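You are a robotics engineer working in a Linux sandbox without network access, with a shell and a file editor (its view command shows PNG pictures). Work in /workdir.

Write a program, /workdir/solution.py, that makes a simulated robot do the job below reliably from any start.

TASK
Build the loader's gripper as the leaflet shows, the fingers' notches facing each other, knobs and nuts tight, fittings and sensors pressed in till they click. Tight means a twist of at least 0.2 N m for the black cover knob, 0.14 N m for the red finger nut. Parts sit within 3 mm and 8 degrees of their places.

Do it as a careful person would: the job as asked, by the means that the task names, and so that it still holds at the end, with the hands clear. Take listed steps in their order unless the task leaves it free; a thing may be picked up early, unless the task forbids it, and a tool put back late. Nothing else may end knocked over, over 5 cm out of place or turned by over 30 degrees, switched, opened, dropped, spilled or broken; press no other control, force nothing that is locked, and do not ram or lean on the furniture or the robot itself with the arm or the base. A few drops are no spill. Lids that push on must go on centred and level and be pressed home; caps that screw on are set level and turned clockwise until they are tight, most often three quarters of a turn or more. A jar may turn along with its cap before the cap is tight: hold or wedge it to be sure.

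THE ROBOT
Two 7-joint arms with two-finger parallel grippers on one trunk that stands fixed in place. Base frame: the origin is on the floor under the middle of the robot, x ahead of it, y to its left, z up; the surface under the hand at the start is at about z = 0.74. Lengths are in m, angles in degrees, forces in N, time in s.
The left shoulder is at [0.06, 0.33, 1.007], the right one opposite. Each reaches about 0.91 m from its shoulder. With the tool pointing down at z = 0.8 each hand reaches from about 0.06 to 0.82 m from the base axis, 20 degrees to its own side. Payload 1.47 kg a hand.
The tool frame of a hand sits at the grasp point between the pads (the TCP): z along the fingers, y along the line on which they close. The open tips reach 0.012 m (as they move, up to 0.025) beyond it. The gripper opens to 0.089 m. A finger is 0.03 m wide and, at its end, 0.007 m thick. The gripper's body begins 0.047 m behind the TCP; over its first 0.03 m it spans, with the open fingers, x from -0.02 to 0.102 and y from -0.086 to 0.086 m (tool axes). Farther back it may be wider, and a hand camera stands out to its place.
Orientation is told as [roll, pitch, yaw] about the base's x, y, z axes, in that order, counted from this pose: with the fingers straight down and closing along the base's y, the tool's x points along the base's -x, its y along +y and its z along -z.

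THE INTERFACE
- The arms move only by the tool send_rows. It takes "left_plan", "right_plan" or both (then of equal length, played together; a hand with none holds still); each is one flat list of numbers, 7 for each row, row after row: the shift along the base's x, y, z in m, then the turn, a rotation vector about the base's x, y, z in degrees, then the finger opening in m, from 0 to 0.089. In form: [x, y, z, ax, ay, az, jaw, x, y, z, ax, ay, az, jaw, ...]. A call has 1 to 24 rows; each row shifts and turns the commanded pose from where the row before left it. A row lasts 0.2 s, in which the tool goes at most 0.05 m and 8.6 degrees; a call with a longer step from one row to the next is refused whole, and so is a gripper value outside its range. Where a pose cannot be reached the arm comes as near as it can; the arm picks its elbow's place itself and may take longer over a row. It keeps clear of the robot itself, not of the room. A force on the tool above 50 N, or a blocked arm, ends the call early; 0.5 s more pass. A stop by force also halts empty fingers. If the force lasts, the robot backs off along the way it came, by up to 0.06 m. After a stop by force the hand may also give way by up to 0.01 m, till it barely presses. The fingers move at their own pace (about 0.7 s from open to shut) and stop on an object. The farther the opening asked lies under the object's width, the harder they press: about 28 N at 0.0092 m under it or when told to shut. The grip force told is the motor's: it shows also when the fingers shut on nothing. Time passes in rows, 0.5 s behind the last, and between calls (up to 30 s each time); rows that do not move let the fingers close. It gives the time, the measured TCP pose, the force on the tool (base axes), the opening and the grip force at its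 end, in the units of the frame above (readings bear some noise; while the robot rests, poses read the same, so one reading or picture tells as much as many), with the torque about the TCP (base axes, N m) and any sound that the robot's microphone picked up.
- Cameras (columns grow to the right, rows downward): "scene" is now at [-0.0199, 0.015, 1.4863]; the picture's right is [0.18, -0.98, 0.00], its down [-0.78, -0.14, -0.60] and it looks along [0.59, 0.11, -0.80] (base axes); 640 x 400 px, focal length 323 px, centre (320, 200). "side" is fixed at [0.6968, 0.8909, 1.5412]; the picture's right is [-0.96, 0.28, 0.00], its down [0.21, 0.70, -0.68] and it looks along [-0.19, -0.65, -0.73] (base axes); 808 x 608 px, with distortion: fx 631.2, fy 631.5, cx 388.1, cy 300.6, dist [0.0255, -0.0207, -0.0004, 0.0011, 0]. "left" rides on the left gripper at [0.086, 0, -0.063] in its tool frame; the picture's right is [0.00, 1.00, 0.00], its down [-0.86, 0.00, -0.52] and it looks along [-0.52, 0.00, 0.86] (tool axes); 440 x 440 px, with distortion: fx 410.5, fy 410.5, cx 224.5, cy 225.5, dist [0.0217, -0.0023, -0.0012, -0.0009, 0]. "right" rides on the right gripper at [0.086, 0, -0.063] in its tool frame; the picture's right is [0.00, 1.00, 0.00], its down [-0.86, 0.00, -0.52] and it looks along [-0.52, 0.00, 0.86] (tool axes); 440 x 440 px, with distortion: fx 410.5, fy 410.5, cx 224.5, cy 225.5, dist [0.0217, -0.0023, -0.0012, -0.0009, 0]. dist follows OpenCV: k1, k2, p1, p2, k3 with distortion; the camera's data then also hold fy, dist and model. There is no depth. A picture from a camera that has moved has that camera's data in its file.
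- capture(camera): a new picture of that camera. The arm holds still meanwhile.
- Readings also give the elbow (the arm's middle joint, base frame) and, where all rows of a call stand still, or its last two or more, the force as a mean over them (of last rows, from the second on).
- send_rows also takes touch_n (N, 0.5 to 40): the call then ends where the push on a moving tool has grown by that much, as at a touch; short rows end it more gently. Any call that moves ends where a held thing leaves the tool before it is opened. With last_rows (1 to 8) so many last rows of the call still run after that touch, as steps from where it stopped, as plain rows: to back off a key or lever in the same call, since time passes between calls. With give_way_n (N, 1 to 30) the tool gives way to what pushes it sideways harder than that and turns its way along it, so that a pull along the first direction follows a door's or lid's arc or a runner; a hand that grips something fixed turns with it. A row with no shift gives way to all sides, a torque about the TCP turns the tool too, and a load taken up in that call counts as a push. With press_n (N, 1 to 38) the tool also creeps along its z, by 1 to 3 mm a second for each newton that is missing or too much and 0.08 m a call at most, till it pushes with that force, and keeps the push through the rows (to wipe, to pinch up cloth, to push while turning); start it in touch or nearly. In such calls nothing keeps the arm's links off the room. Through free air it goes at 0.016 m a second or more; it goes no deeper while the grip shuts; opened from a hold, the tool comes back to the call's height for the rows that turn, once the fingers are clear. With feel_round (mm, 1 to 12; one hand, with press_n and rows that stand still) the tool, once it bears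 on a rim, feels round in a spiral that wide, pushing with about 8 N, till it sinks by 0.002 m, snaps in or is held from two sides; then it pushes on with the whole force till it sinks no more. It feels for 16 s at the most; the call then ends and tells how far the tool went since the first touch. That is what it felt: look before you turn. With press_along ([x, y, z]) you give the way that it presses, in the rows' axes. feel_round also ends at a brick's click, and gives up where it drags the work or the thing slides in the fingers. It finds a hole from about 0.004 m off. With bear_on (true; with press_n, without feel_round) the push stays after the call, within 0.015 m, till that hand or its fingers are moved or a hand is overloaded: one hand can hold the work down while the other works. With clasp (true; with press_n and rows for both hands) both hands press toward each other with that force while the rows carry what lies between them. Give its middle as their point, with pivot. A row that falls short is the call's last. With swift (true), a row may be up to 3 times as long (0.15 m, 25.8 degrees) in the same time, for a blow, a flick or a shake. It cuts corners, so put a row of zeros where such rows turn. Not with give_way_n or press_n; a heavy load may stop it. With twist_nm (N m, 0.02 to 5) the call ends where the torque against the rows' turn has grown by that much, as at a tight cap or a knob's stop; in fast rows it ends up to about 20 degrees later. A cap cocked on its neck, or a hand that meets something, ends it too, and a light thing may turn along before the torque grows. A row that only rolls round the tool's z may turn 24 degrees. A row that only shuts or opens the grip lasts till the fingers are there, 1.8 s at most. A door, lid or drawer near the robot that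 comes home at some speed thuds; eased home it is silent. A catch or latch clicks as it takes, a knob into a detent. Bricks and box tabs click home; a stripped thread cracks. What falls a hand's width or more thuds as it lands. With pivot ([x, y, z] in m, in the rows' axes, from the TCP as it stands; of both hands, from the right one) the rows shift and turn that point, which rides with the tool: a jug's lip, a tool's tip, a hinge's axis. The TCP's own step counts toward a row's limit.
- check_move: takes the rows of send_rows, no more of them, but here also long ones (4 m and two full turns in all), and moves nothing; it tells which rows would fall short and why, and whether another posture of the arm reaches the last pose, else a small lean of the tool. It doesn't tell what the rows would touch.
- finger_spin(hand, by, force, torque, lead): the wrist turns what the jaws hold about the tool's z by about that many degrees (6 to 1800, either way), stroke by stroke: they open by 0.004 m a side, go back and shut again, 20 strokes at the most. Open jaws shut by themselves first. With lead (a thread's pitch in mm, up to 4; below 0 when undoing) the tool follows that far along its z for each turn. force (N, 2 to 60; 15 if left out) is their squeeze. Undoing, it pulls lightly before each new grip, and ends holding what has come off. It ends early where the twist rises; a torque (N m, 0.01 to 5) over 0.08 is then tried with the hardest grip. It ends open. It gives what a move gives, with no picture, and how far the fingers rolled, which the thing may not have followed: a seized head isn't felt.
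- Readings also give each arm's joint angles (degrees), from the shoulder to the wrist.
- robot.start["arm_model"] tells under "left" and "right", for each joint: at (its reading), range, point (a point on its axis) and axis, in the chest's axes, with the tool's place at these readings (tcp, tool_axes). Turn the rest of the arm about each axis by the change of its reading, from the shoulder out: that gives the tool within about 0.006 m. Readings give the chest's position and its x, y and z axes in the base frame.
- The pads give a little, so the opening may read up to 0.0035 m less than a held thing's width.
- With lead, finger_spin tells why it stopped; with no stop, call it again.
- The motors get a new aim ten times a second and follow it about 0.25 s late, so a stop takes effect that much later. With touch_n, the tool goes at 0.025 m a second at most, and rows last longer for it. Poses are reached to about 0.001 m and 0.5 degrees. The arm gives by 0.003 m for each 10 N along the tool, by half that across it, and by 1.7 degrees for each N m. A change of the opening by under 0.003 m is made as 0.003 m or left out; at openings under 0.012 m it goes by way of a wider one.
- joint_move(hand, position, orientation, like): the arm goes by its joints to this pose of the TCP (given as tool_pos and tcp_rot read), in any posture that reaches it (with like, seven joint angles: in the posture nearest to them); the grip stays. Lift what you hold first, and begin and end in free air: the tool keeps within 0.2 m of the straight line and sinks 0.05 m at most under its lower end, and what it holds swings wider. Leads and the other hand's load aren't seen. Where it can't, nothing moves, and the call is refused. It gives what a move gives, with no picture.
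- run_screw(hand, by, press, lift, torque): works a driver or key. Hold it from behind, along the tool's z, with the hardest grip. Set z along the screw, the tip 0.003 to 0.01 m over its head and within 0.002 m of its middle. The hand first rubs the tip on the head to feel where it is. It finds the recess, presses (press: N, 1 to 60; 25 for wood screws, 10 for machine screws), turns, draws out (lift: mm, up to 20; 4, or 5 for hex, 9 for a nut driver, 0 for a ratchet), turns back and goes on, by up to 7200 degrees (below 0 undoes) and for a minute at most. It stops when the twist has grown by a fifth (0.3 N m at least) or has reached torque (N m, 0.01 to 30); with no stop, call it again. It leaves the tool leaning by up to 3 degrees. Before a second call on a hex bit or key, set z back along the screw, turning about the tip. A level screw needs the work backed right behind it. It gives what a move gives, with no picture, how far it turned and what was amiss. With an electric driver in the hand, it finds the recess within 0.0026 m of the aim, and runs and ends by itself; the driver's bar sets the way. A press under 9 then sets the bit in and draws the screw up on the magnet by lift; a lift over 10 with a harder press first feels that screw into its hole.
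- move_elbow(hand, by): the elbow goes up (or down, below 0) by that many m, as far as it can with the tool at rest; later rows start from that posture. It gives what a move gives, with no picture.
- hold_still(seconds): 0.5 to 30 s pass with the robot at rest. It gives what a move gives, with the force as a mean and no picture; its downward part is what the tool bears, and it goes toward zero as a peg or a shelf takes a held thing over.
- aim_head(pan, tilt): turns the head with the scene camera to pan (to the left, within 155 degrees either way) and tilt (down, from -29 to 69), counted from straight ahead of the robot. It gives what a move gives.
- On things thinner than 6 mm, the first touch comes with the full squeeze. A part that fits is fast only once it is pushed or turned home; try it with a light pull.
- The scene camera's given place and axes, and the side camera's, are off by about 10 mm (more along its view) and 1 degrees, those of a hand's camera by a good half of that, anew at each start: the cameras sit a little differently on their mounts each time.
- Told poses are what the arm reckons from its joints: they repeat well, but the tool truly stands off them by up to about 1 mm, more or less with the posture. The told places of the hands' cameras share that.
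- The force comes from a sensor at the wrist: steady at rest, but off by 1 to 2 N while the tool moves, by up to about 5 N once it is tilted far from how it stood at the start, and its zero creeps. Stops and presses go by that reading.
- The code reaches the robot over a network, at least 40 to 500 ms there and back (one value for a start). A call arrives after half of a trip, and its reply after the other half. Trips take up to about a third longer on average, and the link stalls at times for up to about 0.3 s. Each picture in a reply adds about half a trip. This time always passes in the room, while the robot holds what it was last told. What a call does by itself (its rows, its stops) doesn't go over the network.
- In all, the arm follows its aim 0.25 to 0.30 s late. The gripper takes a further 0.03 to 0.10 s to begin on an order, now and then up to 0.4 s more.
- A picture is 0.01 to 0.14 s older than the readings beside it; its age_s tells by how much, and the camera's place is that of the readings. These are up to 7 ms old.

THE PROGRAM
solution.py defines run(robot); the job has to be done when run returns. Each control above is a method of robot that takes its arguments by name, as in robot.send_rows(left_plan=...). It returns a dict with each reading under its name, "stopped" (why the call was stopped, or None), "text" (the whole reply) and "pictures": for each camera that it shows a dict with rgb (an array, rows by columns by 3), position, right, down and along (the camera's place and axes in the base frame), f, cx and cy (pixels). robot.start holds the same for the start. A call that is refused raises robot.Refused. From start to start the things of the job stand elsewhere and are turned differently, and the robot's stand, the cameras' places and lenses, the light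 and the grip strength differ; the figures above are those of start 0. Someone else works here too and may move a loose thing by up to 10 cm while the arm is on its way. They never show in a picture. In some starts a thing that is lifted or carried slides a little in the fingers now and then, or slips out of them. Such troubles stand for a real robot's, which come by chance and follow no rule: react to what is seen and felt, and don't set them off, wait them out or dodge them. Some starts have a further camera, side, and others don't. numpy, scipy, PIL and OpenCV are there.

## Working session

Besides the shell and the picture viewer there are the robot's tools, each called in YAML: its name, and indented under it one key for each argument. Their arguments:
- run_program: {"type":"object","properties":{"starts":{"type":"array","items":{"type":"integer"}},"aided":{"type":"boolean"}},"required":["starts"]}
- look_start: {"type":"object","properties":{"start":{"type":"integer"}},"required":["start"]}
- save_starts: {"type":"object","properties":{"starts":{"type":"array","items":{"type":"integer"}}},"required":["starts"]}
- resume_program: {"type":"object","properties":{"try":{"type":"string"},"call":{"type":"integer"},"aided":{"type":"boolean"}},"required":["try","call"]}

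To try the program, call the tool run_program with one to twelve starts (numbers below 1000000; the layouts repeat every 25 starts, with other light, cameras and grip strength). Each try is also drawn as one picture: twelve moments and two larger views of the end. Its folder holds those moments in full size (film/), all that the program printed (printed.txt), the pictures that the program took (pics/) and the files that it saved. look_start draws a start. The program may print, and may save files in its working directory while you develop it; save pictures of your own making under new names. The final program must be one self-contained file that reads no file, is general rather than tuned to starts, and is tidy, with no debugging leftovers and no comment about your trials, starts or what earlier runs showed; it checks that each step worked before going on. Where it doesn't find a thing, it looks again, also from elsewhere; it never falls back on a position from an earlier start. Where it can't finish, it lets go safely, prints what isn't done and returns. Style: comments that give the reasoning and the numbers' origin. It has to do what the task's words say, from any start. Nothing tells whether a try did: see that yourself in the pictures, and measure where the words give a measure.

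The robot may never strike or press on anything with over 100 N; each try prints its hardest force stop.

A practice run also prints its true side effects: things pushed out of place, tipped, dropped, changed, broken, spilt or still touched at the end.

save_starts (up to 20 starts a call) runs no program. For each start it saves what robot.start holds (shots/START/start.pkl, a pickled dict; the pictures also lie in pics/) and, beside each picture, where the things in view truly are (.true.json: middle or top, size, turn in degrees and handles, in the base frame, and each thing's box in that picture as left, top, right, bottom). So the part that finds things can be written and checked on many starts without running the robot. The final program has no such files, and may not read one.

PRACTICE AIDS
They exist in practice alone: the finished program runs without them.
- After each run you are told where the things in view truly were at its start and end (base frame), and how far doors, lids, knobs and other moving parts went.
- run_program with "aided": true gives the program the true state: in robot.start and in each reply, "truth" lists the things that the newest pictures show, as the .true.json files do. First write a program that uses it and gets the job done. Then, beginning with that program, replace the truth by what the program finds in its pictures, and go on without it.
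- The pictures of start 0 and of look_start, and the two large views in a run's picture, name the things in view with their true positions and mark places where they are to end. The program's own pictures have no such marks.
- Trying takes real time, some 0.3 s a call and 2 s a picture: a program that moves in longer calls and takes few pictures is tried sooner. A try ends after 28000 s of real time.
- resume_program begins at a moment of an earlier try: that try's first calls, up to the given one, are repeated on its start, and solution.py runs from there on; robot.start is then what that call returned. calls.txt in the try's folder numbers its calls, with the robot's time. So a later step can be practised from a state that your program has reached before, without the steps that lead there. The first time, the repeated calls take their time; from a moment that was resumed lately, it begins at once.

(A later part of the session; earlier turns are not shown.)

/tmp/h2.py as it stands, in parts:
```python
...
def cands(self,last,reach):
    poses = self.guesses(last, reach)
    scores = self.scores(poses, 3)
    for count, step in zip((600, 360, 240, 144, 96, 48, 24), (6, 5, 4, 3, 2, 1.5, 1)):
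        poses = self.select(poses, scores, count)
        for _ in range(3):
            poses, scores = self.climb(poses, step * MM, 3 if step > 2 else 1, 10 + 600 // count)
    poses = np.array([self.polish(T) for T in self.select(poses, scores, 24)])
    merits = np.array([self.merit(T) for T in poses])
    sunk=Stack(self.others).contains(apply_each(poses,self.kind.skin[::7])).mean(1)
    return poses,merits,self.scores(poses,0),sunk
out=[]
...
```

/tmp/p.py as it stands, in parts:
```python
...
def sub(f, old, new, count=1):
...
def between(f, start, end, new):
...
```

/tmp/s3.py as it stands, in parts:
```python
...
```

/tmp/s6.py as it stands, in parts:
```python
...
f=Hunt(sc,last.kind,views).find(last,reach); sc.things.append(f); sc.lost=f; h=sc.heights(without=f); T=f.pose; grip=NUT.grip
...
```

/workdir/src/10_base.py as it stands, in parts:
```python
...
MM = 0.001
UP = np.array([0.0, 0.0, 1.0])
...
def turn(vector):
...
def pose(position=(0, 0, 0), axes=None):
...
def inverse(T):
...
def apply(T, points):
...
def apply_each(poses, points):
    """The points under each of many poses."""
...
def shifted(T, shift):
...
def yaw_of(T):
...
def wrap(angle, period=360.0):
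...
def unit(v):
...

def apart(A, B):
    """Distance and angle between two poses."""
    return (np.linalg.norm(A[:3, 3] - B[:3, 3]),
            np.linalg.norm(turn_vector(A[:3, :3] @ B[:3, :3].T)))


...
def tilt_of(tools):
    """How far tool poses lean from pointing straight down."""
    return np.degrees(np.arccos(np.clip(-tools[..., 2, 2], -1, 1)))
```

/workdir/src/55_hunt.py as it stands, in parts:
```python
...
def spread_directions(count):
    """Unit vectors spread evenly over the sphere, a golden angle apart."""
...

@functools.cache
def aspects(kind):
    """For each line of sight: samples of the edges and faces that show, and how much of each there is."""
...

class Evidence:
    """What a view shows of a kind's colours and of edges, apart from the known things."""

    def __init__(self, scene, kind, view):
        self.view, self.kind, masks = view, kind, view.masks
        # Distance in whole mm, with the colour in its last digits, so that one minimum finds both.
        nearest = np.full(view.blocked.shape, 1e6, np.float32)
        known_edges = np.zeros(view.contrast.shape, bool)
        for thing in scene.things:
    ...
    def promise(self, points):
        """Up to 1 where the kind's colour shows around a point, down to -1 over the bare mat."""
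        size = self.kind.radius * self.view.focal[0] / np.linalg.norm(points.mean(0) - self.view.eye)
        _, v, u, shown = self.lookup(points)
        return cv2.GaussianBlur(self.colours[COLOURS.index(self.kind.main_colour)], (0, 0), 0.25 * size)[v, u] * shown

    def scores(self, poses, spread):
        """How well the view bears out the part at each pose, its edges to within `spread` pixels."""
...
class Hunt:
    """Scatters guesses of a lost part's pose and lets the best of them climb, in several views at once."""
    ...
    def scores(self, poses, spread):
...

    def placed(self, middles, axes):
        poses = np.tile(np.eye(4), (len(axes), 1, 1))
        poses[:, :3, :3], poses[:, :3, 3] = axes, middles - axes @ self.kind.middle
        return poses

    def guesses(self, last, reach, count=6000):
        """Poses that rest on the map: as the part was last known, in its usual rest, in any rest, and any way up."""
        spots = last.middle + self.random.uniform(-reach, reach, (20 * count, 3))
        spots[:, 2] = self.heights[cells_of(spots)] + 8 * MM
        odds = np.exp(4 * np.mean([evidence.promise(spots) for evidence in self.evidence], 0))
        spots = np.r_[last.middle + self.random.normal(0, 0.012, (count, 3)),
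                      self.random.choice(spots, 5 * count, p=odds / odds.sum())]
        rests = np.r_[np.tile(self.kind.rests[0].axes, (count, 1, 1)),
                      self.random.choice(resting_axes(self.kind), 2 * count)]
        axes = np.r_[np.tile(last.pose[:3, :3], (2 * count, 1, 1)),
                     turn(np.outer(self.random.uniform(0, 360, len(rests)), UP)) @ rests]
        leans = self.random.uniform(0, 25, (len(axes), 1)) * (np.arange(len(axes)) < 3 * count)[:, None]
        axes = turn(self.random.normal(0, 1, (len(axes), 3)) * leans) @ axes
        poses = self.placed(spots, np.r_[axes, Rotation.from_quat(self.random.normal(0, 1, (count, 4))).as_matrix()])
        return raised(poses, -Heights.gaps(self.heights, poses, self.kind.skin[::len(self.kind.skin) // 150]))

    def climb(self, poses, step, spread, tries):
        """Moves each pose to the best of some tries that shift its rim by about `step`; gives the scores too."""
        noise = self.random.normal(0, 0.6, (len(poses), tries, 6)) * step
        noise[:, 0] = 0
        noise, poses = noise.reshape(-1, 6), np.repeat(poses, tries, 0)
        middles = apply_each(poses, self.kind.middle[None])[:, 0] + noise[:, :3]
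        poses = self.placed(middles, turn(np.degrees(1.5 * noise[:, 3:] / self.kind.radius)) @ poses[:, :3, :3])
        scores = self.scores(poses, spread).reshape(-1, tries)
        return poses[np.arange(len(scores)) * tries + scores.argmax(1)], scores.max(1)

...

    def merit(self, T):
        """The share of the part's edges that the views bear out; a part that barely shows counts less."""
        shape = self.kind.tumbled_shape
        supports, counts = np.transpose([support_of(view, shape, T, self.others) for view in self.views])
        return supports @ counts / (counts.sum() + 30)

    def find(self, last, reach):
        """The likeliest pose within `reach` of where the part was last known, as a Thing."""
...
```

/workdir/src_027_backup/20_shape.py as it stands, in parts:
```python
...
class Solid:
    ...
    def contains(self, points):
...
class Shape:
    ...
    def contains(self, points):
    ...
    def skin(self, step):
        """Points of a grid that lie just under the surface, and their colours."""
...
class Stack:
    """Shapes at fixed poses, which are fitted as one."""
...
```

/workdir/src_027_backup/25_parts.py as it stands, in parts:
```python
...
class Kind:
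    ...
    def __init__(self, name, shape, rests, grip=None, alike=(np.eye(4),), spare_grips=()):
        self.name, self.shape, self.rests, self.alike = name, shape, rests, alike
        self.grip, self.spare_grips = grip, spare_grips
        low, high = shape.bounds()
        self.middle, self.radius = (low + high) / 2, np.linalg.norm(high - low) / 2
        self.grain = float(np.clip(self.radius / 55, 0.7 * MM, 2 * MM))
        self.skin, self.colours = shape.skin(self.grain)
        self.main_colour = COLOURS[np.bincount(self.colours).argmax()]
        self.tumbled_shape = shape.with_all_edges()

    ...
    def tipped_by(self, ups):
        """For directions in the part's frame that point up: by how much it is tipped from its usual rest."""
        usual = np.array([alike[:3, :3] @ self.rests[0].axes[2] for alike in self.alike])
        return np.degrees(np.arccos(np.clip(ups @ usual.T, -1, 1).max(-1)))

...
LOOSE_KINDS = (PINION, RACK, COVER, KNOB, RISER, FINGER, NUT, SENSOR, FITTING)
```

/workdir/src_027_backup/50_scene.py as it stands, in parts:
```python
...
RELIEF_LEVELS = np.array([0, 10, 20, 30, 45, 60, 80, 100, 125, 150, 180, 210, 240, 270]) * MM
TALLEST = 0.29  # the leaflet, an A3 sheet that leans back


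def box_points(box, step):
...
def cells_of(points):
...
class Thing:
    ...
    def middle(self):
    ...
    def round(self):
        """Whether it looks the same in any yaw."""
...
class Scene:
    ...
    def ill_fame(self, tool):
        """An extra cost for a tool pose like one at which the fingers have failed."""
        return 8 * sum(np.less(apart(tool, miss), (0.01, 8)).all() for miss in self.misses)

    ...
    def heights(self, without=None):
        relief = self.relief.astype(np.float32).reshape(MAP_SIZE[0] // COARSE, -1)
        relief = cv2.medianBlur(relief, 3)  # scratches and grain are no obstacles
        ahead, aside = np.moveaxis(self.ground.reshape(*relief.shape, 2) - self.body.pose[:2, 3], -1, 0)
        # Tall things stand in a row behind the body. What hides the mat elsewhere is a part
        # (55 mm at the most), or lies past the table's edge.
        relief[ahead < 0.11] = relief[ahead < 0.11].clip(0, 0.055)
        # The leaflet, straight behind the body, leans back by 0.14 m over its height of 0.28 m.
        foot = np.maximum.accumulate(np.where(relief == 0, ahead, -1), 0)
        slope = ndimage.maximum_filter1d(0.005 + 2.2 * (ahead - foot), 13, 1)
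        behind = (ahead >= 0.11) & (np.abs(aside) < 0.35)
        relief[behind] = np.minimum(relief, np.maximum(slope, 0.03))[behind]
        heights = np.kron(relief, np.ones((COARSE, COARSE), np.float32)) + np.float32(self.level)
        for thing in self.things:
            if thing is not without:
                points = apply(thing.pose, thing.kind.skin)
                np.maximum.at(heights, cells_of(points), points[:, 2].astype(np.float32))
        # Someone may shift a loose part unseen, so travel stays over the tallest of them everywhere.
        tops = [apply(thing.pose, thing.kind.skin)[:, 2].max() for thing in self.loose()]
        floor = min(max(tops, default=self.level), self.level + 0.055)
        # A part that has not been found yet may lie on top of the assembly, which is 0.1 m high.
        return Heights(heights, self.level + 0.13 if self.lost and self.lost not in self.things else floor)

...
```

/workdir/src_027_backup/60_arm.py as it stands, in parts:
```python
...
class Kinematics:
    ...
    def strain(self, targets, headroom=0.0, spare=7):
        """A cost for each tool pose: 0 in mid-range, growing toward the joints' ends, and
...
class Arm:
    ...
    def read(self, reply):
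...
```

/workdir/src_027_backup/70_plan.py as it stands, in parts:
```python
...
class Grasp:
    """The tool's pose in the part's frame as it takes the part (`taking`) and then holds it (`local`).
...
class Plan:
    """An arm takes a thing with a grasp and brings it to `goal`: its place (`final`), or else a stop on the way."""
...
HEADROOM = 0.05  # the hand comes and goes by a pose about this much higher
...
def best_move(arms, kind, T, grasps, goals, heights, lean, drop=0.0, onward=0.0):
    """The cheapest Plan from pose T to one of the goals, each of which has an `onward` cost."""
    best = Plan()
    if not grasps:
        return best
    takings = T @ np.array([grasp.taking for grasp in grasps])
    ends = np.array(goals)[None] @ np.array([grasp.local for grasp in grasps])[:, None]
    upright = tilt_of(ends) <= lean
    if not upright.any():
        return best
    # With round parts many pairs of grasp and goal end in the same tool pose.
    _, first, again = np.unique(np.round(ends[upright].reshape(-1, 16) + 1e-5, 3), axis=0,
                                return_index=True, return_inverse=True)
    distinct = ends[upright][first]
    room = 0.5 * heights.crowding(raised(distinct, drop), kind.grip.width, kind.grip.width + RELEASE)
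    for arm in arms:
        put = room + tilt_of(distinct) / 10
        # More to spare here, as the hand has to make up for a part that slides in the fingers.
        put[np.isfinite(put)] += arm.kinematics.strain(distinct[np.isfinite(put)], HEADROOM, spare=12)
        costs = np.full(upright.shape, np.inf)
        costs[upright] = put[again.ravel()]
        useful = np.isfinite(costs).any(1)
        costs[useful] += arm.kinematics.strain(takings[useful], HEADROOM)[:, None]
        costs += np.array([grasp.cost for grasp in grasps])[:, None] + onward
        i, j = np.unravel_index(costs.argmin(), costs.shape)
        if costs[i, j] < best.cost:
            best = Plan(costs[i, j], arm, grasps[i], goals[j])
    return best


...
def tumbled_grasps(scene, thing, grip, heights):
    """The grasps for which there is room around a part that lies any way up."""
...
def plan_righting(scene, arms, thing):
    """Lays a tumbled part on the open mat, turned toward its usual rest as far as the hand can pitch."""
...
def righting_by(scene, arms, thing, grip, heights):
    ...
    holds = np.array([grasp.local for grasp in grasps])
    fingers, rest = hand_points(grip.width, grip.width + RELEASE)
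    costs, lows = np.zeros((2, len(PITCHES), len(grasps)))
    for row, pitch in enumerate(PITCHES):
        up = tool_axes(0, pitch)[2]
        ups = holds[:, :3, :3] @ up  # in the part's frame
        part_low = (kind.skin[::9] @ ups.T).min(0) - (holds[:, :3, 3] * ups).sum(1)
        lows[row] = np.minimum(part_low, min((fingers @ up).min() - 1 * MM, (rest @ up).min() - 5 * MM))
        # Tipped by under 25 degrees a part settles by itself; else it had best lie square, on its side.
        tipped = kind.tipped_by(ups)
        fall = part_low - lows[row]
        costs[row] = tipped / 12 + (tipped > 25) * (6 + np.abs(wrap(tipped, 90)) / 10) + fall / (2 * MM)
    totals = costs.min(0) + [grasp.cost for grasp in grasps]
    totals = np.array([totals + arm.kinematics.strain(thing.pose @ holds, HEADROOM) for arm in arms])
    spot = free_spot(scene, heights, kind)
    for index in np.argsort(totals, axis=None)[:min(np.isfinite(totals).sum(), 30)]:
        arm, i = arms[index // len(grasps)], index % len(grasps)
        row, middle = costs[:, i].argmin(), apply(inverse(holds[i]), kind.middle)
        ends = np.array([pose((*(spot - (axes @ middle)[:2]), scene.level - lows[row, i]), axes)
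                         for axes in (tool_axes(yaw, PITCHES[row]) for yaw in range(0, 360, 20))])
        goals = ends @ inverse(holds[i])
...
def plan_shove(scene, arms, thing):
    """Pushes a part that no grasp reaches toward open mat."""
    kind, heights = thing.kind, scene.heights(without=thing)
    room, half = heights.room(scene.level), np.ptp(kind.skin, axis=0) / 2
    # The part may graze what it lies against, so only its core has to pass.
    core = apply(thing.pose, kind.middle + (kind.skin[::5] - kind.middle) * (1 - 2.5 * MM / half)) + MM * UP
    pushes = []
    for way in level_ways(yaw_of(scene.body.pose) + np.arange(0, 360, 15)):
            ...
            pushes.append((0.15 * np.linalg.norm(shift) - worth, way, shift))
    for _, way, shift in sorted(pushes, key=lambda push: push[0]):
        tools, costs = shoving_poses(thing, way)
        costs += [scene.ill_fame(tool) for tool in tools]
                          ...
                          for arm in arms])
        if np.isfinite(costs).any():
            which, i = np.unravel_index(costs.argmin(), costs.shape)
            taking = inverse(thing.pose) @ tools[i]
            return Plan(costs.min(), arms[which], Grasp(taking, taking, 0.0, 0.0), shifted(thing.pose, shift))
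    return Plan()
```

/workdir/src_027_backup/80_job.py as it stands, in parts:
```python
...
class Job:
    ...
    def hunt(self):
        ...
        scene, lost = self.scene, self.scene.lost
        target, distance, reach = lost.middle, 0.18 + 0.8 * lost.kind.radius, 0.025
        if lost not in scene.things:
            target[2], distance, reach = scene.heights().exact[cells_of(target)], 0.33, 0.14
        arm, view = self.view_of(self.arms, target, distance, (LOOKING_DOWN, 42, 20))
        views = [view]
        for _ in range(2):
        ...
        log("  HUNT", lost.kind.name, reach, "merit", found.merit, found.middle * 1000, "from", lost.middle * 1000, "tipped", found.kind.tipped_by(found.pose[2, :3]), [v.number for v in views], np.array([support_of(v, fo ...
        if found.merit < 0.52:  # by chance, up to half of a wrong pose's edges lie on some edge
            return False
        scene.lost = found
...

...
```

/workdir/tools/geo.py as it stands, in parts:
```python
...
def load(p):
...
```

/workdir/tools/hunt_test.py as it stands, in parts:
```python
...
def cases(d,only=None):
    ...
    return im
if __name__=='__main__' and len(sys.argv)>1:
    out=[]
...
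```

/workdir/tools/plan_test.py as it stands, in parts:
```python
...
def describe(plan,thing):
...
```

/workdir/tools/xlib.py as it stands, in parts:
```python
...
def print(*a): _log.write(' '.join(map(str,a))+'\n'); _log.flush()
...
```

View /workdir/v/a.png

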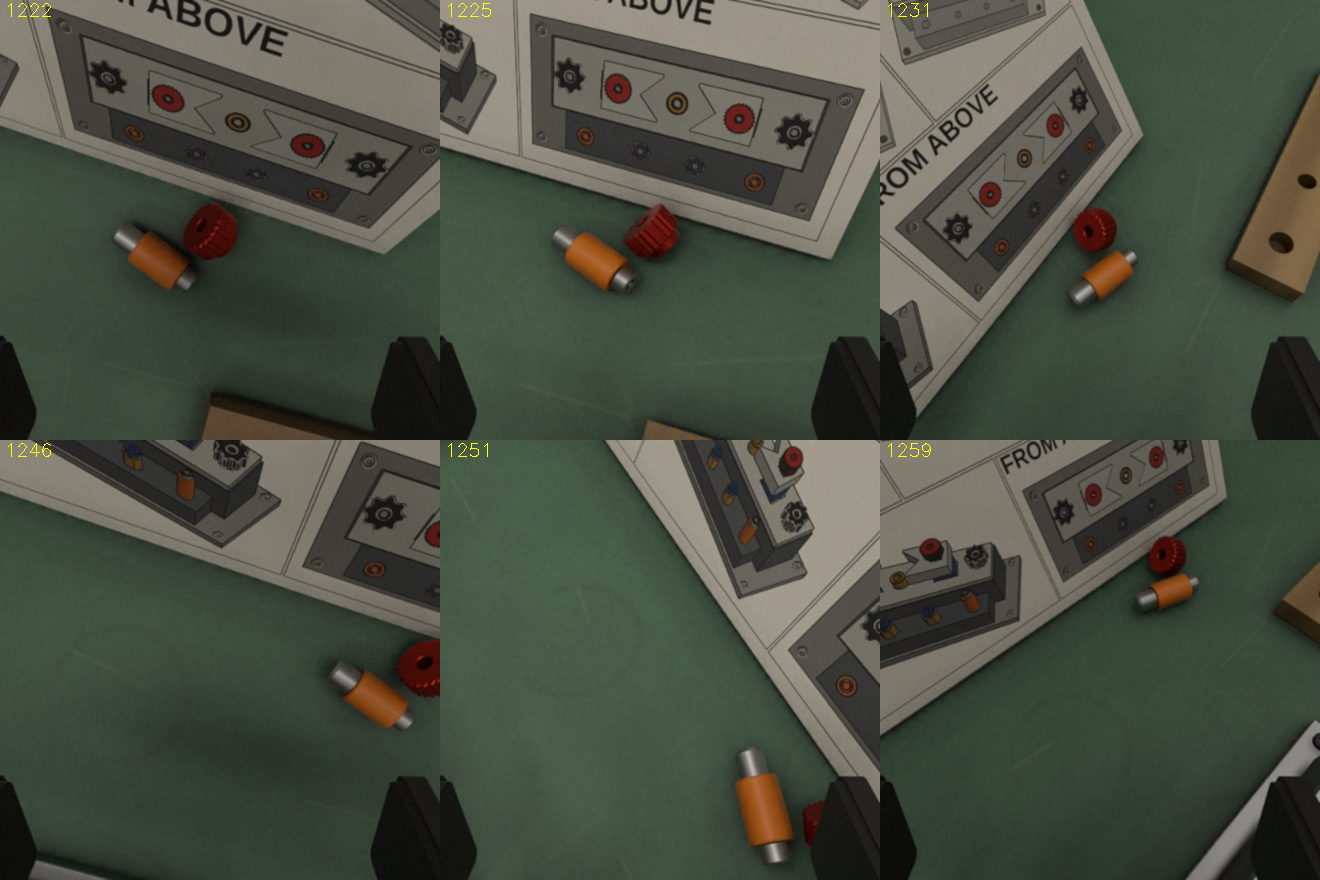

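```bash
cd /workdir && cat > /tmp/e2.py <<'E'
exec(open('/workdir/tools/p.py').read())
between('55_hunt.py','''@functools.cache
def resting_axes''','class Evidence:','''UPWARDS = spread_directions(2000)  # directions in a part's frame that may point up, about 4.5 degrees apart


@functools.cache
def topplings(kind):
    """For each of UPWARDS, the one that points up once the part has toppled until its centre sinks no more."""
    heights = -((kind.skin[::3] - kind.skin.mean(0)) @ UPWARDS.T).min(0)
    near = spatial.KDTree(UPWARDS).query(UPWARDS, 19)[1]  # two rings of neighbours
    lower = near[np.arange(len(UPWARDS)), heights[near].argmin(1)]
    return UPWARDS[functools.reduce(lambda ends, _: ends[ends], range(6), lower)]


''')
sub('55_hunt.py','''        rests = np.r_[np.tile(self.kind.rests[0].axes, (count, 1, 1)),
                      self.random.choice(resting_axes(self.kind), 2 * count)]
''','''        ups = self.random.choice(topplings(self.kind), 2 * count)
        rests = np.r_[np.tile(self.kind.rests[0].axes, (count, 1, 1)),
                      turn(unit(np.cross(ups, UP)) * angle_between(ups, UP)[:, None])]
''')
sub('55_hunt.py','''    return UPWARDS[functools.reduce(lambda ends, _: ends[ends], range(6), lower)]
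''','''    for _ in range(6):  # each round doubles the steps that are followed
        lower = lower[lower]
    return UPWARDS[lower]
''')
sub('10_base.py','''def apart(A, B):''','''def angle_between(a, b):
    return np.degrees(np.arccos(np.clip((a * b).sum(-1), -1, 1)))


def apart(A, B):''')
sub('10_base.py','''    return np.degrees(np.arccos(np.clip(-tools[..., 2, 2], -1, 1)))''','''    return angle_between(tools[..., :3, 2], -UP)''')
sub('25_parts.py','''        return np.degrees(np.arccos(np.clip(ups @ usual.T, -1, 1).max(-1)))''','''        return angle_between(ups[..., None, :], usual).min(-1)''')
sub('70_plan.py','''        # Tipped by under 25 degrees a part settles by itself; else it had best lie square, on its side.
        tipped = kind.tipped_by(ups)
        fall = part_low - lows[row]
        costs[row] = tipped / 12 + (tipped > 25) * (6 + np.abs(wrap(tipped, 90)) / 10) + fall / (2 * MM)
''','''        # The part should topple and fall little; a rest other than its usual one takes a further turn.
        ends = topplings(kind)[(ups @ UPWARDS.T).argmax(1)]
        tipped, fall = kind.tipped_by(ends), part_low - lows[row]
        costs[row] = (tipped > 25) * (6 + tipped / 12) + angle_between(ups, ends) / 10 + fall / (2 * MM)
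''')
sub('70_plan.py','''    for _, way, shift in sorted(pushes, key=lambda push: push[0]):
''','''    best = Plan()
    for _, way, shift in sorted(pushes, key=lambda push: push[0]):
''')
sub('70_plan.py','''        if np.isfinite(costs).any():
            which, i = np.unravel_index(costs.argmin(), costs.shape)
            taking = inverse(thing.pose) @ tools[i]
            return Plan(costs.min(), arms[which], Grasp(taking, taking, 0.0, 0.0), shifted(thing.pose, shift))
    return Plan()''','''        if costs.min(initial=np.inf) < best.cost:
            which, i = np.unravel_index(costs.argmin(), costs.shape)
            taking = inverse(thing.pose) @ tools[i]
            best = Plan(costs.min(), arms[which], Grasp(taking, taking, 0.0, 0.0), shifted(thing.pose, shift))
        if best.cost < ILL_FAME:  # else it may be a push that has failed before
            break
    return best''')
sub('50_scene.py','''        return 8 * sum(np.less''','''        return ILL_FAME * sum(np.less''')
sub('50_scene.py','''TALLEST = 0.29  # the leaflet, an A3 sheet that leans back
''','''TALLEST = 0.29  # the leaflet, an A3 sheet that leans back
ILL_FAME = 8  # a cost that outweighs the usual drawbacks of a grasp
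''')
sub('50_scene.py','''        slope = ndimage.maximum_filter1d(0.005 + 2.2 * (ahead - foot), 13, 1)
''','''        slope = ndimage.maximum_filter1d(2.2 * (ahead - foot), 13, 1)
''')
sub('50_scene.py','''np.minimum(relief, np.maximum(slope, 0.03))[behind]''','''np.minimum(relief, slope)[behind]''')
E
python3 /tmp/e2.py; export OMP_NUM_THREADS=1 OPENBLAS_NUM_THREADS=1; cat > /tmp/s4.py <<'E'
exec(open('/workdir/tools/dev.py').read())
for k in LOOSE_KINDS:
    t0=time.time(); e=topplings(k); u,n=np.unique(e,axis=0,return_counts=True); o=np.argsort(-n)
    tb=k.tipped_by(UPWARDS); te=k.tipped_by(e)
    print(k.name,len(u),'limit',tb[te>25].min(initial=999).round(), 'max',tb[te<=25].max().round(),[(int(a),int(b)) for a,b in zip(k.tipped_by(u[o])[:14],n[o])],round(time.time()-t0,2))
E
timeout 100 python3 /tmp/s4.py;  timeout 300 python3 /tmp/s5.py
```

```text
pinion 16 limit 41.0 max 45.0 [(1, 273), (96, 217), (98, 130), (99, 129), (100, 125), (100, 123), (100, 122), (99, 121), (98, 120), (100, 116), (99, 113), (178, 109), (98, 97), (99, 92)] 0.04
rack 5 limit 50.0 max 79.0 [(112, 598), (1, 582), (115, 522), (101, 250), (153, 48)] 0.03
cover 7 limit 42.0 max 90.0 [(4, 587), (4, 579), (47, 213), (52, 207), (51, 203), (56, 153), (46, 58)] 0.01
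knob 12 limit 75.0 max 78.0 [(1, 751), (178, 588), (91, 93), (88, 87), (88, 84), (90, 84), (87, 81), (91, 77), (89, 75), (90, 68), (90, 8), (89, 4)] 0.02
riser 7 limit 54.0 max 75.0 [(1, 646), (1, 624), (87, 178), (88, 176), (86, 165), (89, 160), (55, 51)] 0.01
notched finger 7 limit 55.0 max 81.0 [(1, 753), (1, 687), (87, 156), (88, 148), (85, 127), (89, 75), (56, 54)] 0.02
nut 32 limit 45.0 max 47.0 [(178, 480), (1, 309), (90, 81), (89, 75), (48, 69), (90, 69), (89, 67), (90, 58), (89, 54), (52, 54), (90, 53), (89, 52), (88, 50), (89, 49)] 0.01
sensor 23 limit 75.0 max 78.0 [(2, 130), (2, 126), (0, 126), (2, 123), (5, 122), (2, 122), (5, 122), (0, 121), (0, 106), (2, 106), (5, 105), (2, 103), (5, 93), (5, 71)] 0.02
fitting 9 limit 63.0 max 85.0 [(2, 326), (0, 325), (0, 319), (2, 309), (2, 292), (5, 281), (88, 99), (5, 37), (88, 12)] 0.02
116 0.014 12 right final=False shove=False cost=10.3 tilt=22 yaw=-179 open=26 tool=[475. 131. 773.] goal=[430.  70. 773.] tipped=61 endtilt=60
116 0.0453 0 NONE
116 0.0272 12 left final=False shove=False cost=16.2 tilt=22 yaw=-179 open=39 tool=[520. 136. 783.] goal=[430.  70. 780.] tipped=61 endtilt=60
116 0.0115 0 NONE
116 0.011300000000000001 72 left final=False shove=False cost=21.3 tilt=40 yaw=88 open=23 tool=[487. 174. 782.] goal=[430.  70. 795.] tipped=90 endtilt=60
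shove left final=False shove=True cost=0.1 tilt=0 yaw=-30 open=0 tool=[527. 185. 793.] goal=[458. 107. 742.] tipped=118 endtilt=0 [0.488 0.159 0.742] [-0.857 -0.206 -0.473] [0.621 0.1   0.74 ]
118 0.014 14 right final=False shove=False cost=9.5 tilt=23 yaw=171 open=26 tool=[477. -47. 772.] goal=[430.   0. 773.] tipped=60 endtilt=60
118 0.0453 0 NONE
118 0.0272 15 right final=False shove=False cost=15.5 tilt=23 yaw=171 open=39 tool=[524. -50. 783.] goal=[430.   0. 780.] tipped=60 endtilt=60
118 0.0115 0 NONE
118 0.011300000000000001 73 left final=False shove=False cost=21.3 tilt=40 yaw=78 open=23 tool=[499.  -6. 782.] goal=[430.   0. 795.] tipped=90 endtilt=60
shove right final=False shove=True cost=1.1 tilt=0 yaw=60 open=0 tool=[516. -63. 813.] goal=[462.  -2. 742.] tipped=117 endtilt=0 [ 0.496 -0.022  0.742] [-0.886 -0.05  -0.461] [ 0.62  -0.049  0.74 ]
119 0.024 6 NONE
119 0.0158 0 NONE
shove right final=False shove=True cost=4.5 tilt=40 yaw=15 open=0 tool=[810. -72. 790.] goal=[790.  47. 753.] tipped=130 endtilt=40 [ 0.815 -0.05   0.753] [ 0.763 -0.1   -0.639] [ 0.62 -0.05  0.74]
```

```bash
cd /workdir && export OMP_NUM_THREADS=1 OPENBLAS_NUM_THREADS=1; sed -i '$d' /tmp/s6.py; cat >> /tmp/s6.py <<'E'
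for g in tumbled_grasps(sc,f,grip,h):
    t=f.pose@g.taking; print(t[:3,3],yaw_of(t),tilt_of(t),g.cost,g.opening,[a.kinematics.strain([t],HEADROOM) for a in arms])
print(describe(plan_righting(sc,arms,f),f))
E
timeout 200 python3 /tmp/s6.py | grep -vE "^-(6|16) .* (10|20|30|40|50|60) |^1(74|64) \S+ (-|0|10)"
```

```text
[ 0.815 -0.049  0.753] [ 0.782 -0.107 -0.614] 0.6728068281633437
[[0.8   0.803 0.806 0.809 0.812 0.815 0.818 0.821 0.824 0.827 0.83  0.833 0.836 0.839 0.842 0.845 0.848 0.851 0.854 0.857 0.86  0.863 0.866 0.869]
 [0.74  0.74  0.74  0.74  0.74  0.74  0.74  0.74  0.74  0.76  0.77  0.77  0.78  0.789 0.789 0.799 0.809 0.809 0.819 0.829 0.829 0.839 0.849 0.849]]
0 -10 0  -4.1/ -9.1 -14.0/-19.0 -32.9/-28.9 -43.7/-44.4 -53.6/-58.6 [array([inf]), array([inf])]
0 -10 10  -5.2/-58.3 -19.1/-69.0 -33.0/-79.8 -43.8/-90.5 -57.9/-101.3 [array([inf]), array([inf])]
0 -10 -10  -3.1/ 37.0 -12.7/ 28.0 -31.1/ 18.9 -40.2/  9.9 -49.2/  0.8 [array([inf]), array([inf])]
0 -10 20  -9.4/-100.3 -21.0/-111.9 -32.6/-123.5 -44.2/-142.8 -58.8/-156.6 [array([inf]), array([inf])]
0 -10 -20  -2.7/ 40.6 -11.5/ 42.3 -19.7/ 44.0 -27.9/ 38.9 -44.9/ 30.7 [array([inf]), array([inf])]
0 -10 30 -20.3/-160.2 -32.6/-172.6 -44.7/-184.9 -57.1/-190.3 -69.4/-202.7 [array([inf]), array([inf])]
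0 -10 -30  -6.5/ -8.8 -10.3/  3.2 -17.7/ 21.2 -25.2/ 23.7 -32.3/ 26.2 [array([inf]), array([1.184])]
0 -10 40 -40.6/-203.6 -51.3/-213.9 -64.3/-220.0 -77.4/-230.3 -88.1/-236.3 [array([inf]), array([inf])]
0 -10 50 -62.7/-235.1 -76.3/-244.4 -82.1/-251.1 -93.8/-254.8 -107.4/-264.1 [array([inf]), array([inf])]
0 -10 60 -80.6/-261.6 -86.4/-268.8 -99.0/-273.0 -113.2/-277.3 -119.0/-285.2 [array([inf]), array([inf])]
-9 1 0 -10.0/-13.7 -19.9/-23.6 -29.8/-33.5 -39.7/-43.4 -49.6/-53.3 [array([inf]), array([inf])]
-9 1 10 -10.9/-53.4 -21.7/-64.2 -32.5/-84.5 -43.2/-95.3 -56.5/-106.1 [array([inf]), array([inf])]
-9 1 -10  -9.0/ 39.3 -18.1/ 23.5 -27.2/ 14.5 -36.2/  5.4 -45.6/ -3.6 [array([inf]), array([inf])]
-9 1 20 -11.7/-105.3 -23.4/-116.9 -35.6/-128.5 -47.2/-140.1 -58.8/-151.7 [array([inf]), array([inf])]
-9 1 -20  -8.0/ 43.4 -16.2/ 45.2 -24.4/ 41.2 -32.6/ 33.0 -41.5/ 24.8 [array([inf]), array([inf])]
-9 1 30 -24.9/-154.9 -37.0/-167.3 -49.4/-179.7 -61.8/-185.5 -71.8/-197.9 [array([inf]), array([inf])]
-9 1 -30  -7.0/ -5.9 -14.4/  6.3 -21.8/  8.8 -29.2/ 26.2 -36.6/ 28.7 [array([inf]), array([0.393])]
-9 1 40 -47.7/-206.0 -55.7/-209.2 -66.7/-215.3 -79.7/-225.8 -92.6/-231.9 [array([inf]), array([inf])]
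-9 1 50 -65.2/-236.3 -78.7/-240.1 -84.7/-246.9 -98.0/-250.7 -110.0/-260.2 [array([inf]), array([inf])]
-9 1 60 -83.2/-260.5 -97.0/-264.9 -102.9/-269.2 -115.7/-277.3 -121.6/-281.6 [array([inf]), array([inf])]
-180 10 0 -53.6/-191.5 -43.7/-181.6 -32.9/-171.7 -14.0/-161.8  -4.1/-151.9 [array([inf]), array([inf])]
-180 10 10 -49.2/-142.5 -40.2/-133.5 -31.1/-124.4 -12.7/-115.4  -3.1/-106.3 [array([inf]), array([inf])]
-180 10 -10 -57.9/-226.0 -43.8/-225.2 -33.0/-221.4 -19.1/-210.7  -5.2/-199.9 [array([inf]), array([inf])]
-180 10 20 -44.9/-86.5 -27.9/-78.3 -19.7/-70.1 -11.5/-61.9  -2.7/-53.6 [array([inf]), array([inf])]
-180 10 -20 -58.8/-249.4 -44.2/-247.7 -32.6/-246.0 -21.0/-244.3  -9.4/-239.7 [array([inf]), array([inf])]
-180 10 30 -32.3/-24.0 -25.2/-16.6 -17.7/ -9.1 -10.3/ -1.7  -6.5/  5.7 [array([0.531]), array([0.064])]
-180 10 -30 -69.4/-273.7 -57.1/-271.2 -44.7/-268.8 -32.6/-266.3 -20.3/-263.8 [array([inf]), array([inf])]
-180 10 40 -27.2/ 34.7 -20.4/ 35.1 -13.7/ 31.9  -8.8/ 28.8  -9.9/ 25.6 [array([0.082]), array([0.083])]
-180 10 50 -16.2/  6.6 -10.4/  2.8 -11.6/ -0.9  -9.0/ -4.7 -12.8/ -8.5 [array([0.13]), array([0.449])]
-180 10 60  -6.1/-26.2  -5.6/-30.4  -6.5/-34.7 -10.8/-45.4 -15.0/-49.6 [array([0.885]), array([1.234])]
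171 -1 0 -49.6/-187.2 -39.7/-177.3 -29.8/-167.4 -19.9/-157.5 -10.0/-147.6 [array([inf]), array([inf])]
171 -1 10 -45.6/-137.9 -36.2/-128.9 -27.2/-119.8 -18.1/-110.8  -9.0/-101.8 [array([inf]), array([inf])]
171 -1 -10 -56.5/-222.3 -43.2/-221.2 -32.5/-217.4 -21.7/-206.6 -10.9/-195.9 [array([inf]), array([inf])]
171 -1 20 -41.5/-81.6 -32.6/-73.4 -24.4/-65.2 -16.2/-57.0  -8.0/-48.9 [array([inf]), array([1.006])]
171 -1 -20 -58.8/-246.6 -47.2/-244.8 -35.6/-242.4 -23.4/-237.7 -11.7/-226.1 [array([inf]), array([inf])]
171 -1 30 -36.6/-19.2 -29.2/-11.8 -21.8/ -4.4 -14.4/ -6.6  -7.0/  0.8 [array([inf]), array([0.078])]
171 -1 -30 -71.8/-271.3 -61.8/-268.8 -49.4/-266.3 -37.0/-263.0 -24.9/-257.6 [array([inf]), array([inf])]
171 -1 40 -25.0/ 39.6 -25.6/ 45.6 -19.2/ 42.4 -12.7/ 39.2  -6.9/ 30.3 [array([0.064]), array([0.099])]
171 -1 50 -19.4/ 15.6 -15.6/ 11.8 -10.0/  8.0 -11.0/  4.1  -9.8/  0.3 [array([0.081]), array([0.423])]
171 -1 60  -9.5/-14.5  -6.9/-19.9  -5.5/-24.6  -7.8/-28.9 -12.1/-33.2 [array([0.609]), array([1.33])]
[ 0.803 -0.042  0.775] -169.6192029575305 21.83017365995169 6.433017365995168 0.036000000000000004 [array([inf]), array([inf])]
[ 0.803 -0.043  0.772] -169.6192029575305 21.83017365995169 5.933017365995168 0.03 [array([inf]), array([inf])]
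[ 0.8   -0.045  0.774] -177.83747738978406 14.32944356778374 6.614924541366621 0.03 [array([inf]), array([inf])]
NONE
```

```bash
sleep 560; cat /tmp/hb.log; python3 -c "
import pickle; C=pickle.load(open('/tmp/hb.pkl','rb')); print(len(C),C[-1]['d'])"
```

```text
93 runs/020_start51
```

```bash
cat > /tmp/h3.py <<'E'
import pickle,numpy as np,cv2,sys
np.set_printoptions(precision=2,suppress=True,linewidth=200)
C=pickle.load(open('/tmp/ha.pkl','rb'))+pickle.load(open('/tmp/hb.pkl','rb'))
rows=[]
for c in C:
    i=int(np.argmax(c['M']+.4*c['S']-(c['U']>.3))); j=int(np.argmax(c['M']+.2*c['S']))
    rows.append((c['M'][i]+.4*c['S'][i],c['M'][i],c['S'][i],c['U'][i],c['d'][-8:],c['n'],c['kind'],c['reach'],c['ims'][i],np.linalg.norm(c['P'][i]-c['P'][j])>0.3))
rows.sort(key=lambda r:r[0])
print(len(rows), 'U>0.1:',[(r[4],r[5],r[6],round(r[3],2)) for r in rows if r[3]>.1])
sel=[r for r in rows if float(sys.argv[1])<r[0]][:42]
ims=[]
for r in sel:
    im=cv2.resize(r[8],(360,120),interpolation=cv2.INTER_AREA); cv2.putText(im,'%.2f M%.2f S%.2f %s %d %s'%(r[0],r[1],r[2],r[4][-3:],r[5],r[6][:5]),(2,12),0,.45,(0,255,255),1); ims.append(im)
while len(ims)%4: ims.append(ims[0]*0)
cv2.imwrite('/workdir/v/a.png',np.vstack([np.hstack(ims[i:i+4]) for i in range(0,len(ims),4)]))
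E
sleep 570; python3 -c "
import pickle; C=pickle.load(open('/tmp/hb.pkl','rb')); print(len(C),C[-1]['d'])"
```

```text
171 runs/020_start74
```

```bash
sleep 575; python3 -c "
import pickle; C=pickle.load(open('/tmp/hb.pkl','rb')); print(len(C),C[-1]['d'])"
```

```text
249 runs/027_start114
```

```bash
sleep 500; python3 -c "
import pickle; C=pickle.load(open('/tmp/hb.pkl','rb')); print(len(C),C[-1]['d'])"; pgrep -f h2.py; python3 /tmp/h3.py 0.45
```

```text
314 runs/020_start50
9539
9541
348 U>0.1: [('start118', 417, 'rack', np.float64(0.22)), ('start116', 134, 'rack', np.float64(0.22)), ('start116', 195, 'rack', np.float64(0.17)), ('start116', 147, 'rack', np.float64(0.27)), ('start116', 167, 'rack', np.float64(0.26)), ('start116', 203, 'rack', np.float64(0.12))]
```

View /workdir/v/a.png

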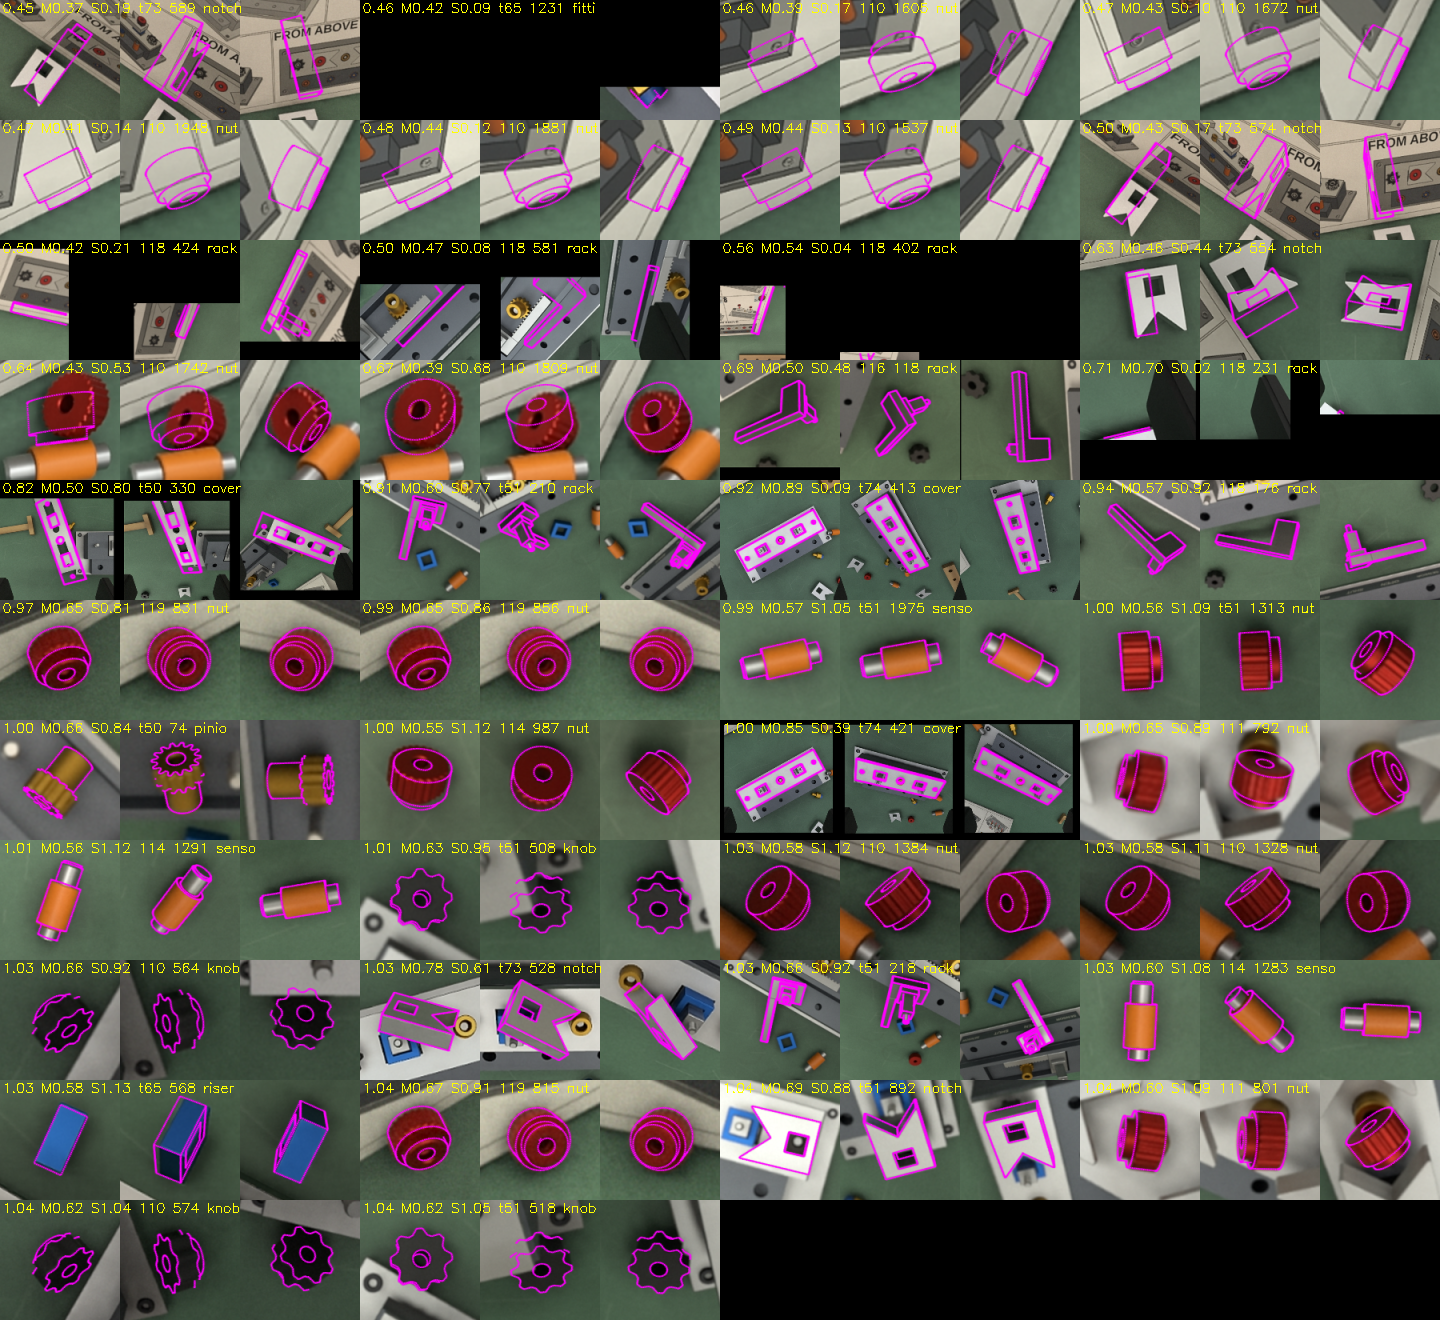

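```bash
cd /workdir && pkill -f h2.py; cat > /tmp/e3.py <<'E'
exec(open('/workdir/tools/p.py').read())
sub('55_hunt.py','''        shape = self.kind.tumbled_shape
        supports, counts =''','''        if Stack(self.others).contains(apply(T, self.kind.skin[::7])).mean() > 0.3:
            return 0.0  # that is its twin, which is mounted already
        shape = self.kind.tumbled_shape
        supports, counts =''')
sub('55_hunt.py','''    def merit(self, T):''','''    def support(self, T):''')
sub('55_hunt.py','''        merits = np.array([self.merit(T) for T in poses])
        best = np.argmax(merits + 0.2 * self.scores(poses, 0))
        return Thing(self.kind, poses[best], merits[best], tumbled=True)''','''        merits = np.array([self.support(T) for T in poses]) + 0.4 * self.scores(poses, 0)
        return Thing(self.kind, poses[merits.argmax()], merits.max(), tumbled=True)''')
sub('80_job.py','''        target, distance, reach = lost.middle, 0.18 + 0.8 * lost.kind.radius, 0.025
        if lost not in scene.things:
            target[2], distance, reach = scene.heights().exact[cells_of(target)], 0.33, 0.14
''','''        # A right pose has a merit of about 1, a wrong one up to 0.7. From afar a hint will do.
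        target, distance, reach, least = lost.middle, 0.18 + 0.8 * lost.kind.radius, 0.025, 0.72
        if lost not in scene.things:
            target[2], distance, reach, least = scene.heights().exact[cells_of(target)], 0.33, 0.14, 0.58
''')
sub('80_job.py','''        if found.merit < 0.52:  # by chance, up to half of a wrong pose's edges lie on some edge
''','''        if found.merit < least:
''')
E
python3 /tmp/e3.py; export OMP_NUM_THREADS=1 OPENBLAS_NUM_THREADS=1; timeout 200 python3 /tmp/s3.py; cat tools/build.py; grep -n "INJECT" -B3 -A6 runs/027_start116/log.txt | cut -c1-170; grep -n "STEP 2" runs/027_start11[68]/log.txt; sed -n 108,122p runs/027_start116/calls.txt | cut -c1-150
```

```text
far 0.5183962250797355 [ 0.744 -0.014  0.774] [array([0.375]), array([0.343]), array([0.321])] 8.494038105010986
near 0.687707049380772 [0.488 0.159 0.742] [ 0.379  0.796 -0.473] [array([0.626]), array([0.523]), array([0.477])] [(np.float64(0.45345051077244947), 504), (np.float64(0.5221293032591126), 522), (np.float64(0.5549855755718934), 409)]
promise [array([-0.233], dtype=float32), array([0.102], dtype=float32), array([-0.033], dtype=float32)]
far 0.9377414706382777 [ 0.496 -0.022  0.742] [array([1.095]), array([0.985]), array([0.917])] 8.583541870117188
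near 0.938285892382806 [ 0.496 -0.022  0.742] [ 0.384  0.8   -0.461] [array([1.096]), array([0.985]), array([0.917])] [(np.float64(0.47971242221207533), 475), (np.float64(0.6126308421563099), 405), (np.float64(0.6586206907727633), 506)]
promise [array([-0.216], dtype=float32), array([-0.21], dtype=float32), array([-0.61], dtype=float32)]
import glob,sys
# usage: build.py [--final] [--state file] [--stop n] [extra.py]
a=sys.argv[1:]; final='--final' in a
txt=''.join(open(f).read() for f in sorted(glob.glob('/workdir/src/*.py'))+[x for x in a if x.endswith('.py')])
if final: txt=''.join(l.replace('  #FINAL','') for l in txt.splitlines(True) if not l.rstrip().endswith('#DEV'))
else: txt=''.join(l for l in txt.splitlines(True) if not l.rstrip().endswith('#FINAL'))
if '--state' in a: txt+=f"DEV['state']={open(a[a.index('--state')+1],'rb').read()!r}\n"
if '--stop' in a: txt+=f"DEV['stop']={int(a[a.index('--stop')+1])}\n"
open('/workdir/solution.py','w').write(txt); compile(txt,'solution.py','exec'); print(len(txt.splitlines()),'lines')
230-    #107 t=178.9 l joints [ 30.  18.  -0. 114.   0.  48.  41.] [516.1  73.2 849.5] [-0.1, 0.0, -168.5] e [-0.6 -0.4 -0.5] F [-0.1  0.1 -2.8] Mz 0.01 w 0.0139 [ 31  18
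231-    #108 t=179.9 l joints [ 29.  19.  -0. 110.   0.  51.  49.] [529.4  69.6 864.4] [-0.1, 0.0, -160.2] e [0.4 0.  0.6] F [ 0.   0.  -2.7] Mz 0.01 w 0.0139 [ 29  19   
232-    #109 t=181.1 l joints [ 29.  25.  -0. 102.   0.  53.  69.] [558.3  60.3 864. ] [0.0, 0.2, -139.7] e [-0.3 -0.4  0.1] F [-0.2  0.2 -2.5] Mz 0 w 0.0139 [ 29  24   0
233:INJECT rack 20 34 [586.5666  83.7921 843.4147]
234-    #110 t=182.1 l 1  [558.3  60.3 863.9] [0.0, 0.1, -139.3] e [-0.3 -0.4 -0. ] F [-0.2  0.1  0.1] Mz 0.01 w 0.0184 [ 29  24   0 102   0  54  69]
235-    #111 t=183.1 l 1  [558.3  60.4 863.8] [0.0, 0.1, -139.3] e [-0.3 -0.3 -0.1] F [-0.1  0.1  0.2] Mz 0.01 w 0.0012 [ 29  24   0 102   0  54  69]
236-TROUBLE the rack slipped out of the fingers 
237-SLIP rack [0.5583 0.0604 0.8638] [0.4365 0.1046 0.74  ]
238-    #112 t=184.3 l 3  [558.5  60.7 903.4] [0.0, 0.1, -139.3] e [-0.1 -0.  -0.5] F [-0.2  0.2 -0.1] Mz 0.01 w 0.0012 [29 22  0 99  0 59 69]
239-    #113 t=185.2 l joints [29. 22. -0. 99.  0. 59. 69.] [558.7  60.5 903.5] [0.0, 0.1, -139.3] e [ 0.2 -0.2  0.1] F [-0.2  0.1 -0.1] Mz 0.01 w 0.0012 [29 22  0 99  0 
runs/027_start116/log.txt:209:STEP 2 right rack at #91 call 90 real 232
runs/027_start118/log.txt:268:STEP 2 right rack at #146 call 145 real 332
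108 181.1 s joint_move
109 182.1 s send_rows
110 183.1 s send_rows
111 184.3 s send_rows
112 185.2 s joint_move
113 186.0 s joint_move
114 187.9 s send_rows
115 189.6 s joint_move
116 191.1 s joint_move
117 191.2 s capture
118 192.4 s joint_move
119 194.3 s joint_move
120 195.3 s joint_move
121 195.3 s capture
122 199.4 s joint_move
```

```bash
cd /workdir && cat > /tmp/e4.py <<'E'
exec(open('/workdir/tools/p.py').read())
sub('25_parts.py','''        self.main_colour =''','''        self.centre = self.skin.mean(0)  # about that of its weight
        self.bulk = np.median(np.linalg.norm(self.skin - self.centre, axis=1))
        self.main_colour =''')
sub('55_hunt.py','kind.skin[::3] - kind.skin.mean(0)','kind.skin[::3] - kind.centre')
sub('55_hunt.py','size = self.kind.radius * self.view','size = self.kind.bulk * self.view')
sub('55_hunt.py','(0, 0), 0.25 * size)','(0, 0), 0.4 * size)')
sub('55_hunt.py','''    def placed(self, middles, axes):''','''    def placed(self, centres, axes):''')
sub('55_hunt.py','axes, middles - axes @ self.kind.middle','axes, centres - axes @ self.kind.centre')
sub('55_hunt.py','''        spots = np.r_[last.middle + self.random.normal''','''        spots = np.r_[apply(last.pose, self.kind.centre) + self.random.normal''')
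sub('55_hunt.py','''        middles = apply_each(poses, self.kind.middle[None])[:, 0] + noise[:, :3]
        poses = self.placed(middles,''','''        centres = apply_each(poses, self.kind.centre[None])[:, 0] + noise[:, :3]
        poses = self.placed(centres,''')
E
python3 /tmp/e4.py; export OMP_NUM_THREADS=1 OPENBLAS_NUM_THREADS=1; cat > /tmp/s7.py <<'E'
exec(open('/workdir/tools/hunt_test.py').read().replace("if __name__=='__main__'","if 0"))
for d,n in [a.split(':') for a in sys.argv[1:]]:
    sc,views,last,reach=next(cases('runs/'+d,[int(n)]))
    H=Hunt(sc,last.kind,views); o=[]
    for seed in range(6):
        H.random=np.random.default_rng(seed); o.append(round(H.find(last,reach).merit,2))
    print(d,n,last.kind.name,reach,np.array(o),flush=True)
E
timeout 500 python3 /tmp/s7.py 027_start116:118 020_start51:210 020_start50:330 020_start73:554 020_start74:413 > /tmp/o1 & timeout 500 python3 /tmp/s7.py 027_start118:176 020_start73:528 020_start73:574 020_start51:892 020_start51:508; wait; cat /tmp/o1
```

```text
027_start118 176 rack 0.14 [0.94 0.94 0.94 0.94 0.94 0.94]
020_start73 528 notched finger 0.14 [1.03 1.03 1.03 1.03 1.03 1.03]
020_start73 574 notched finger 0.025 [1.37 0.51 0.37 1.38 0.54 0.44]
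020_start51 892 notched finger 0.14 [1.04 1.04 1.04 1.04 1.04 1.04]
020_start51 508 knob 0.14 [1.01 1.   1.01 1.01 1.01 1.01]
027_start116 118 rack 0.14 [0.69 0.69 0.68 0.69 0.69 0.69]
020_start51 210 rack 0.14 [0.91 0.91 0.91 0.91 0.91 0.91]
020_start50 330 cover 0.025 [0.81 0.81 0.81 0.81 1.66 0.86]
020_start73 554 notched finger 0.025 [0.79 0.63 0.54 0.55 0.63 0.79]
020_start74 413 cover 0.14 [0.92 0.92 0.92 0.92 0.92 0.92]
```

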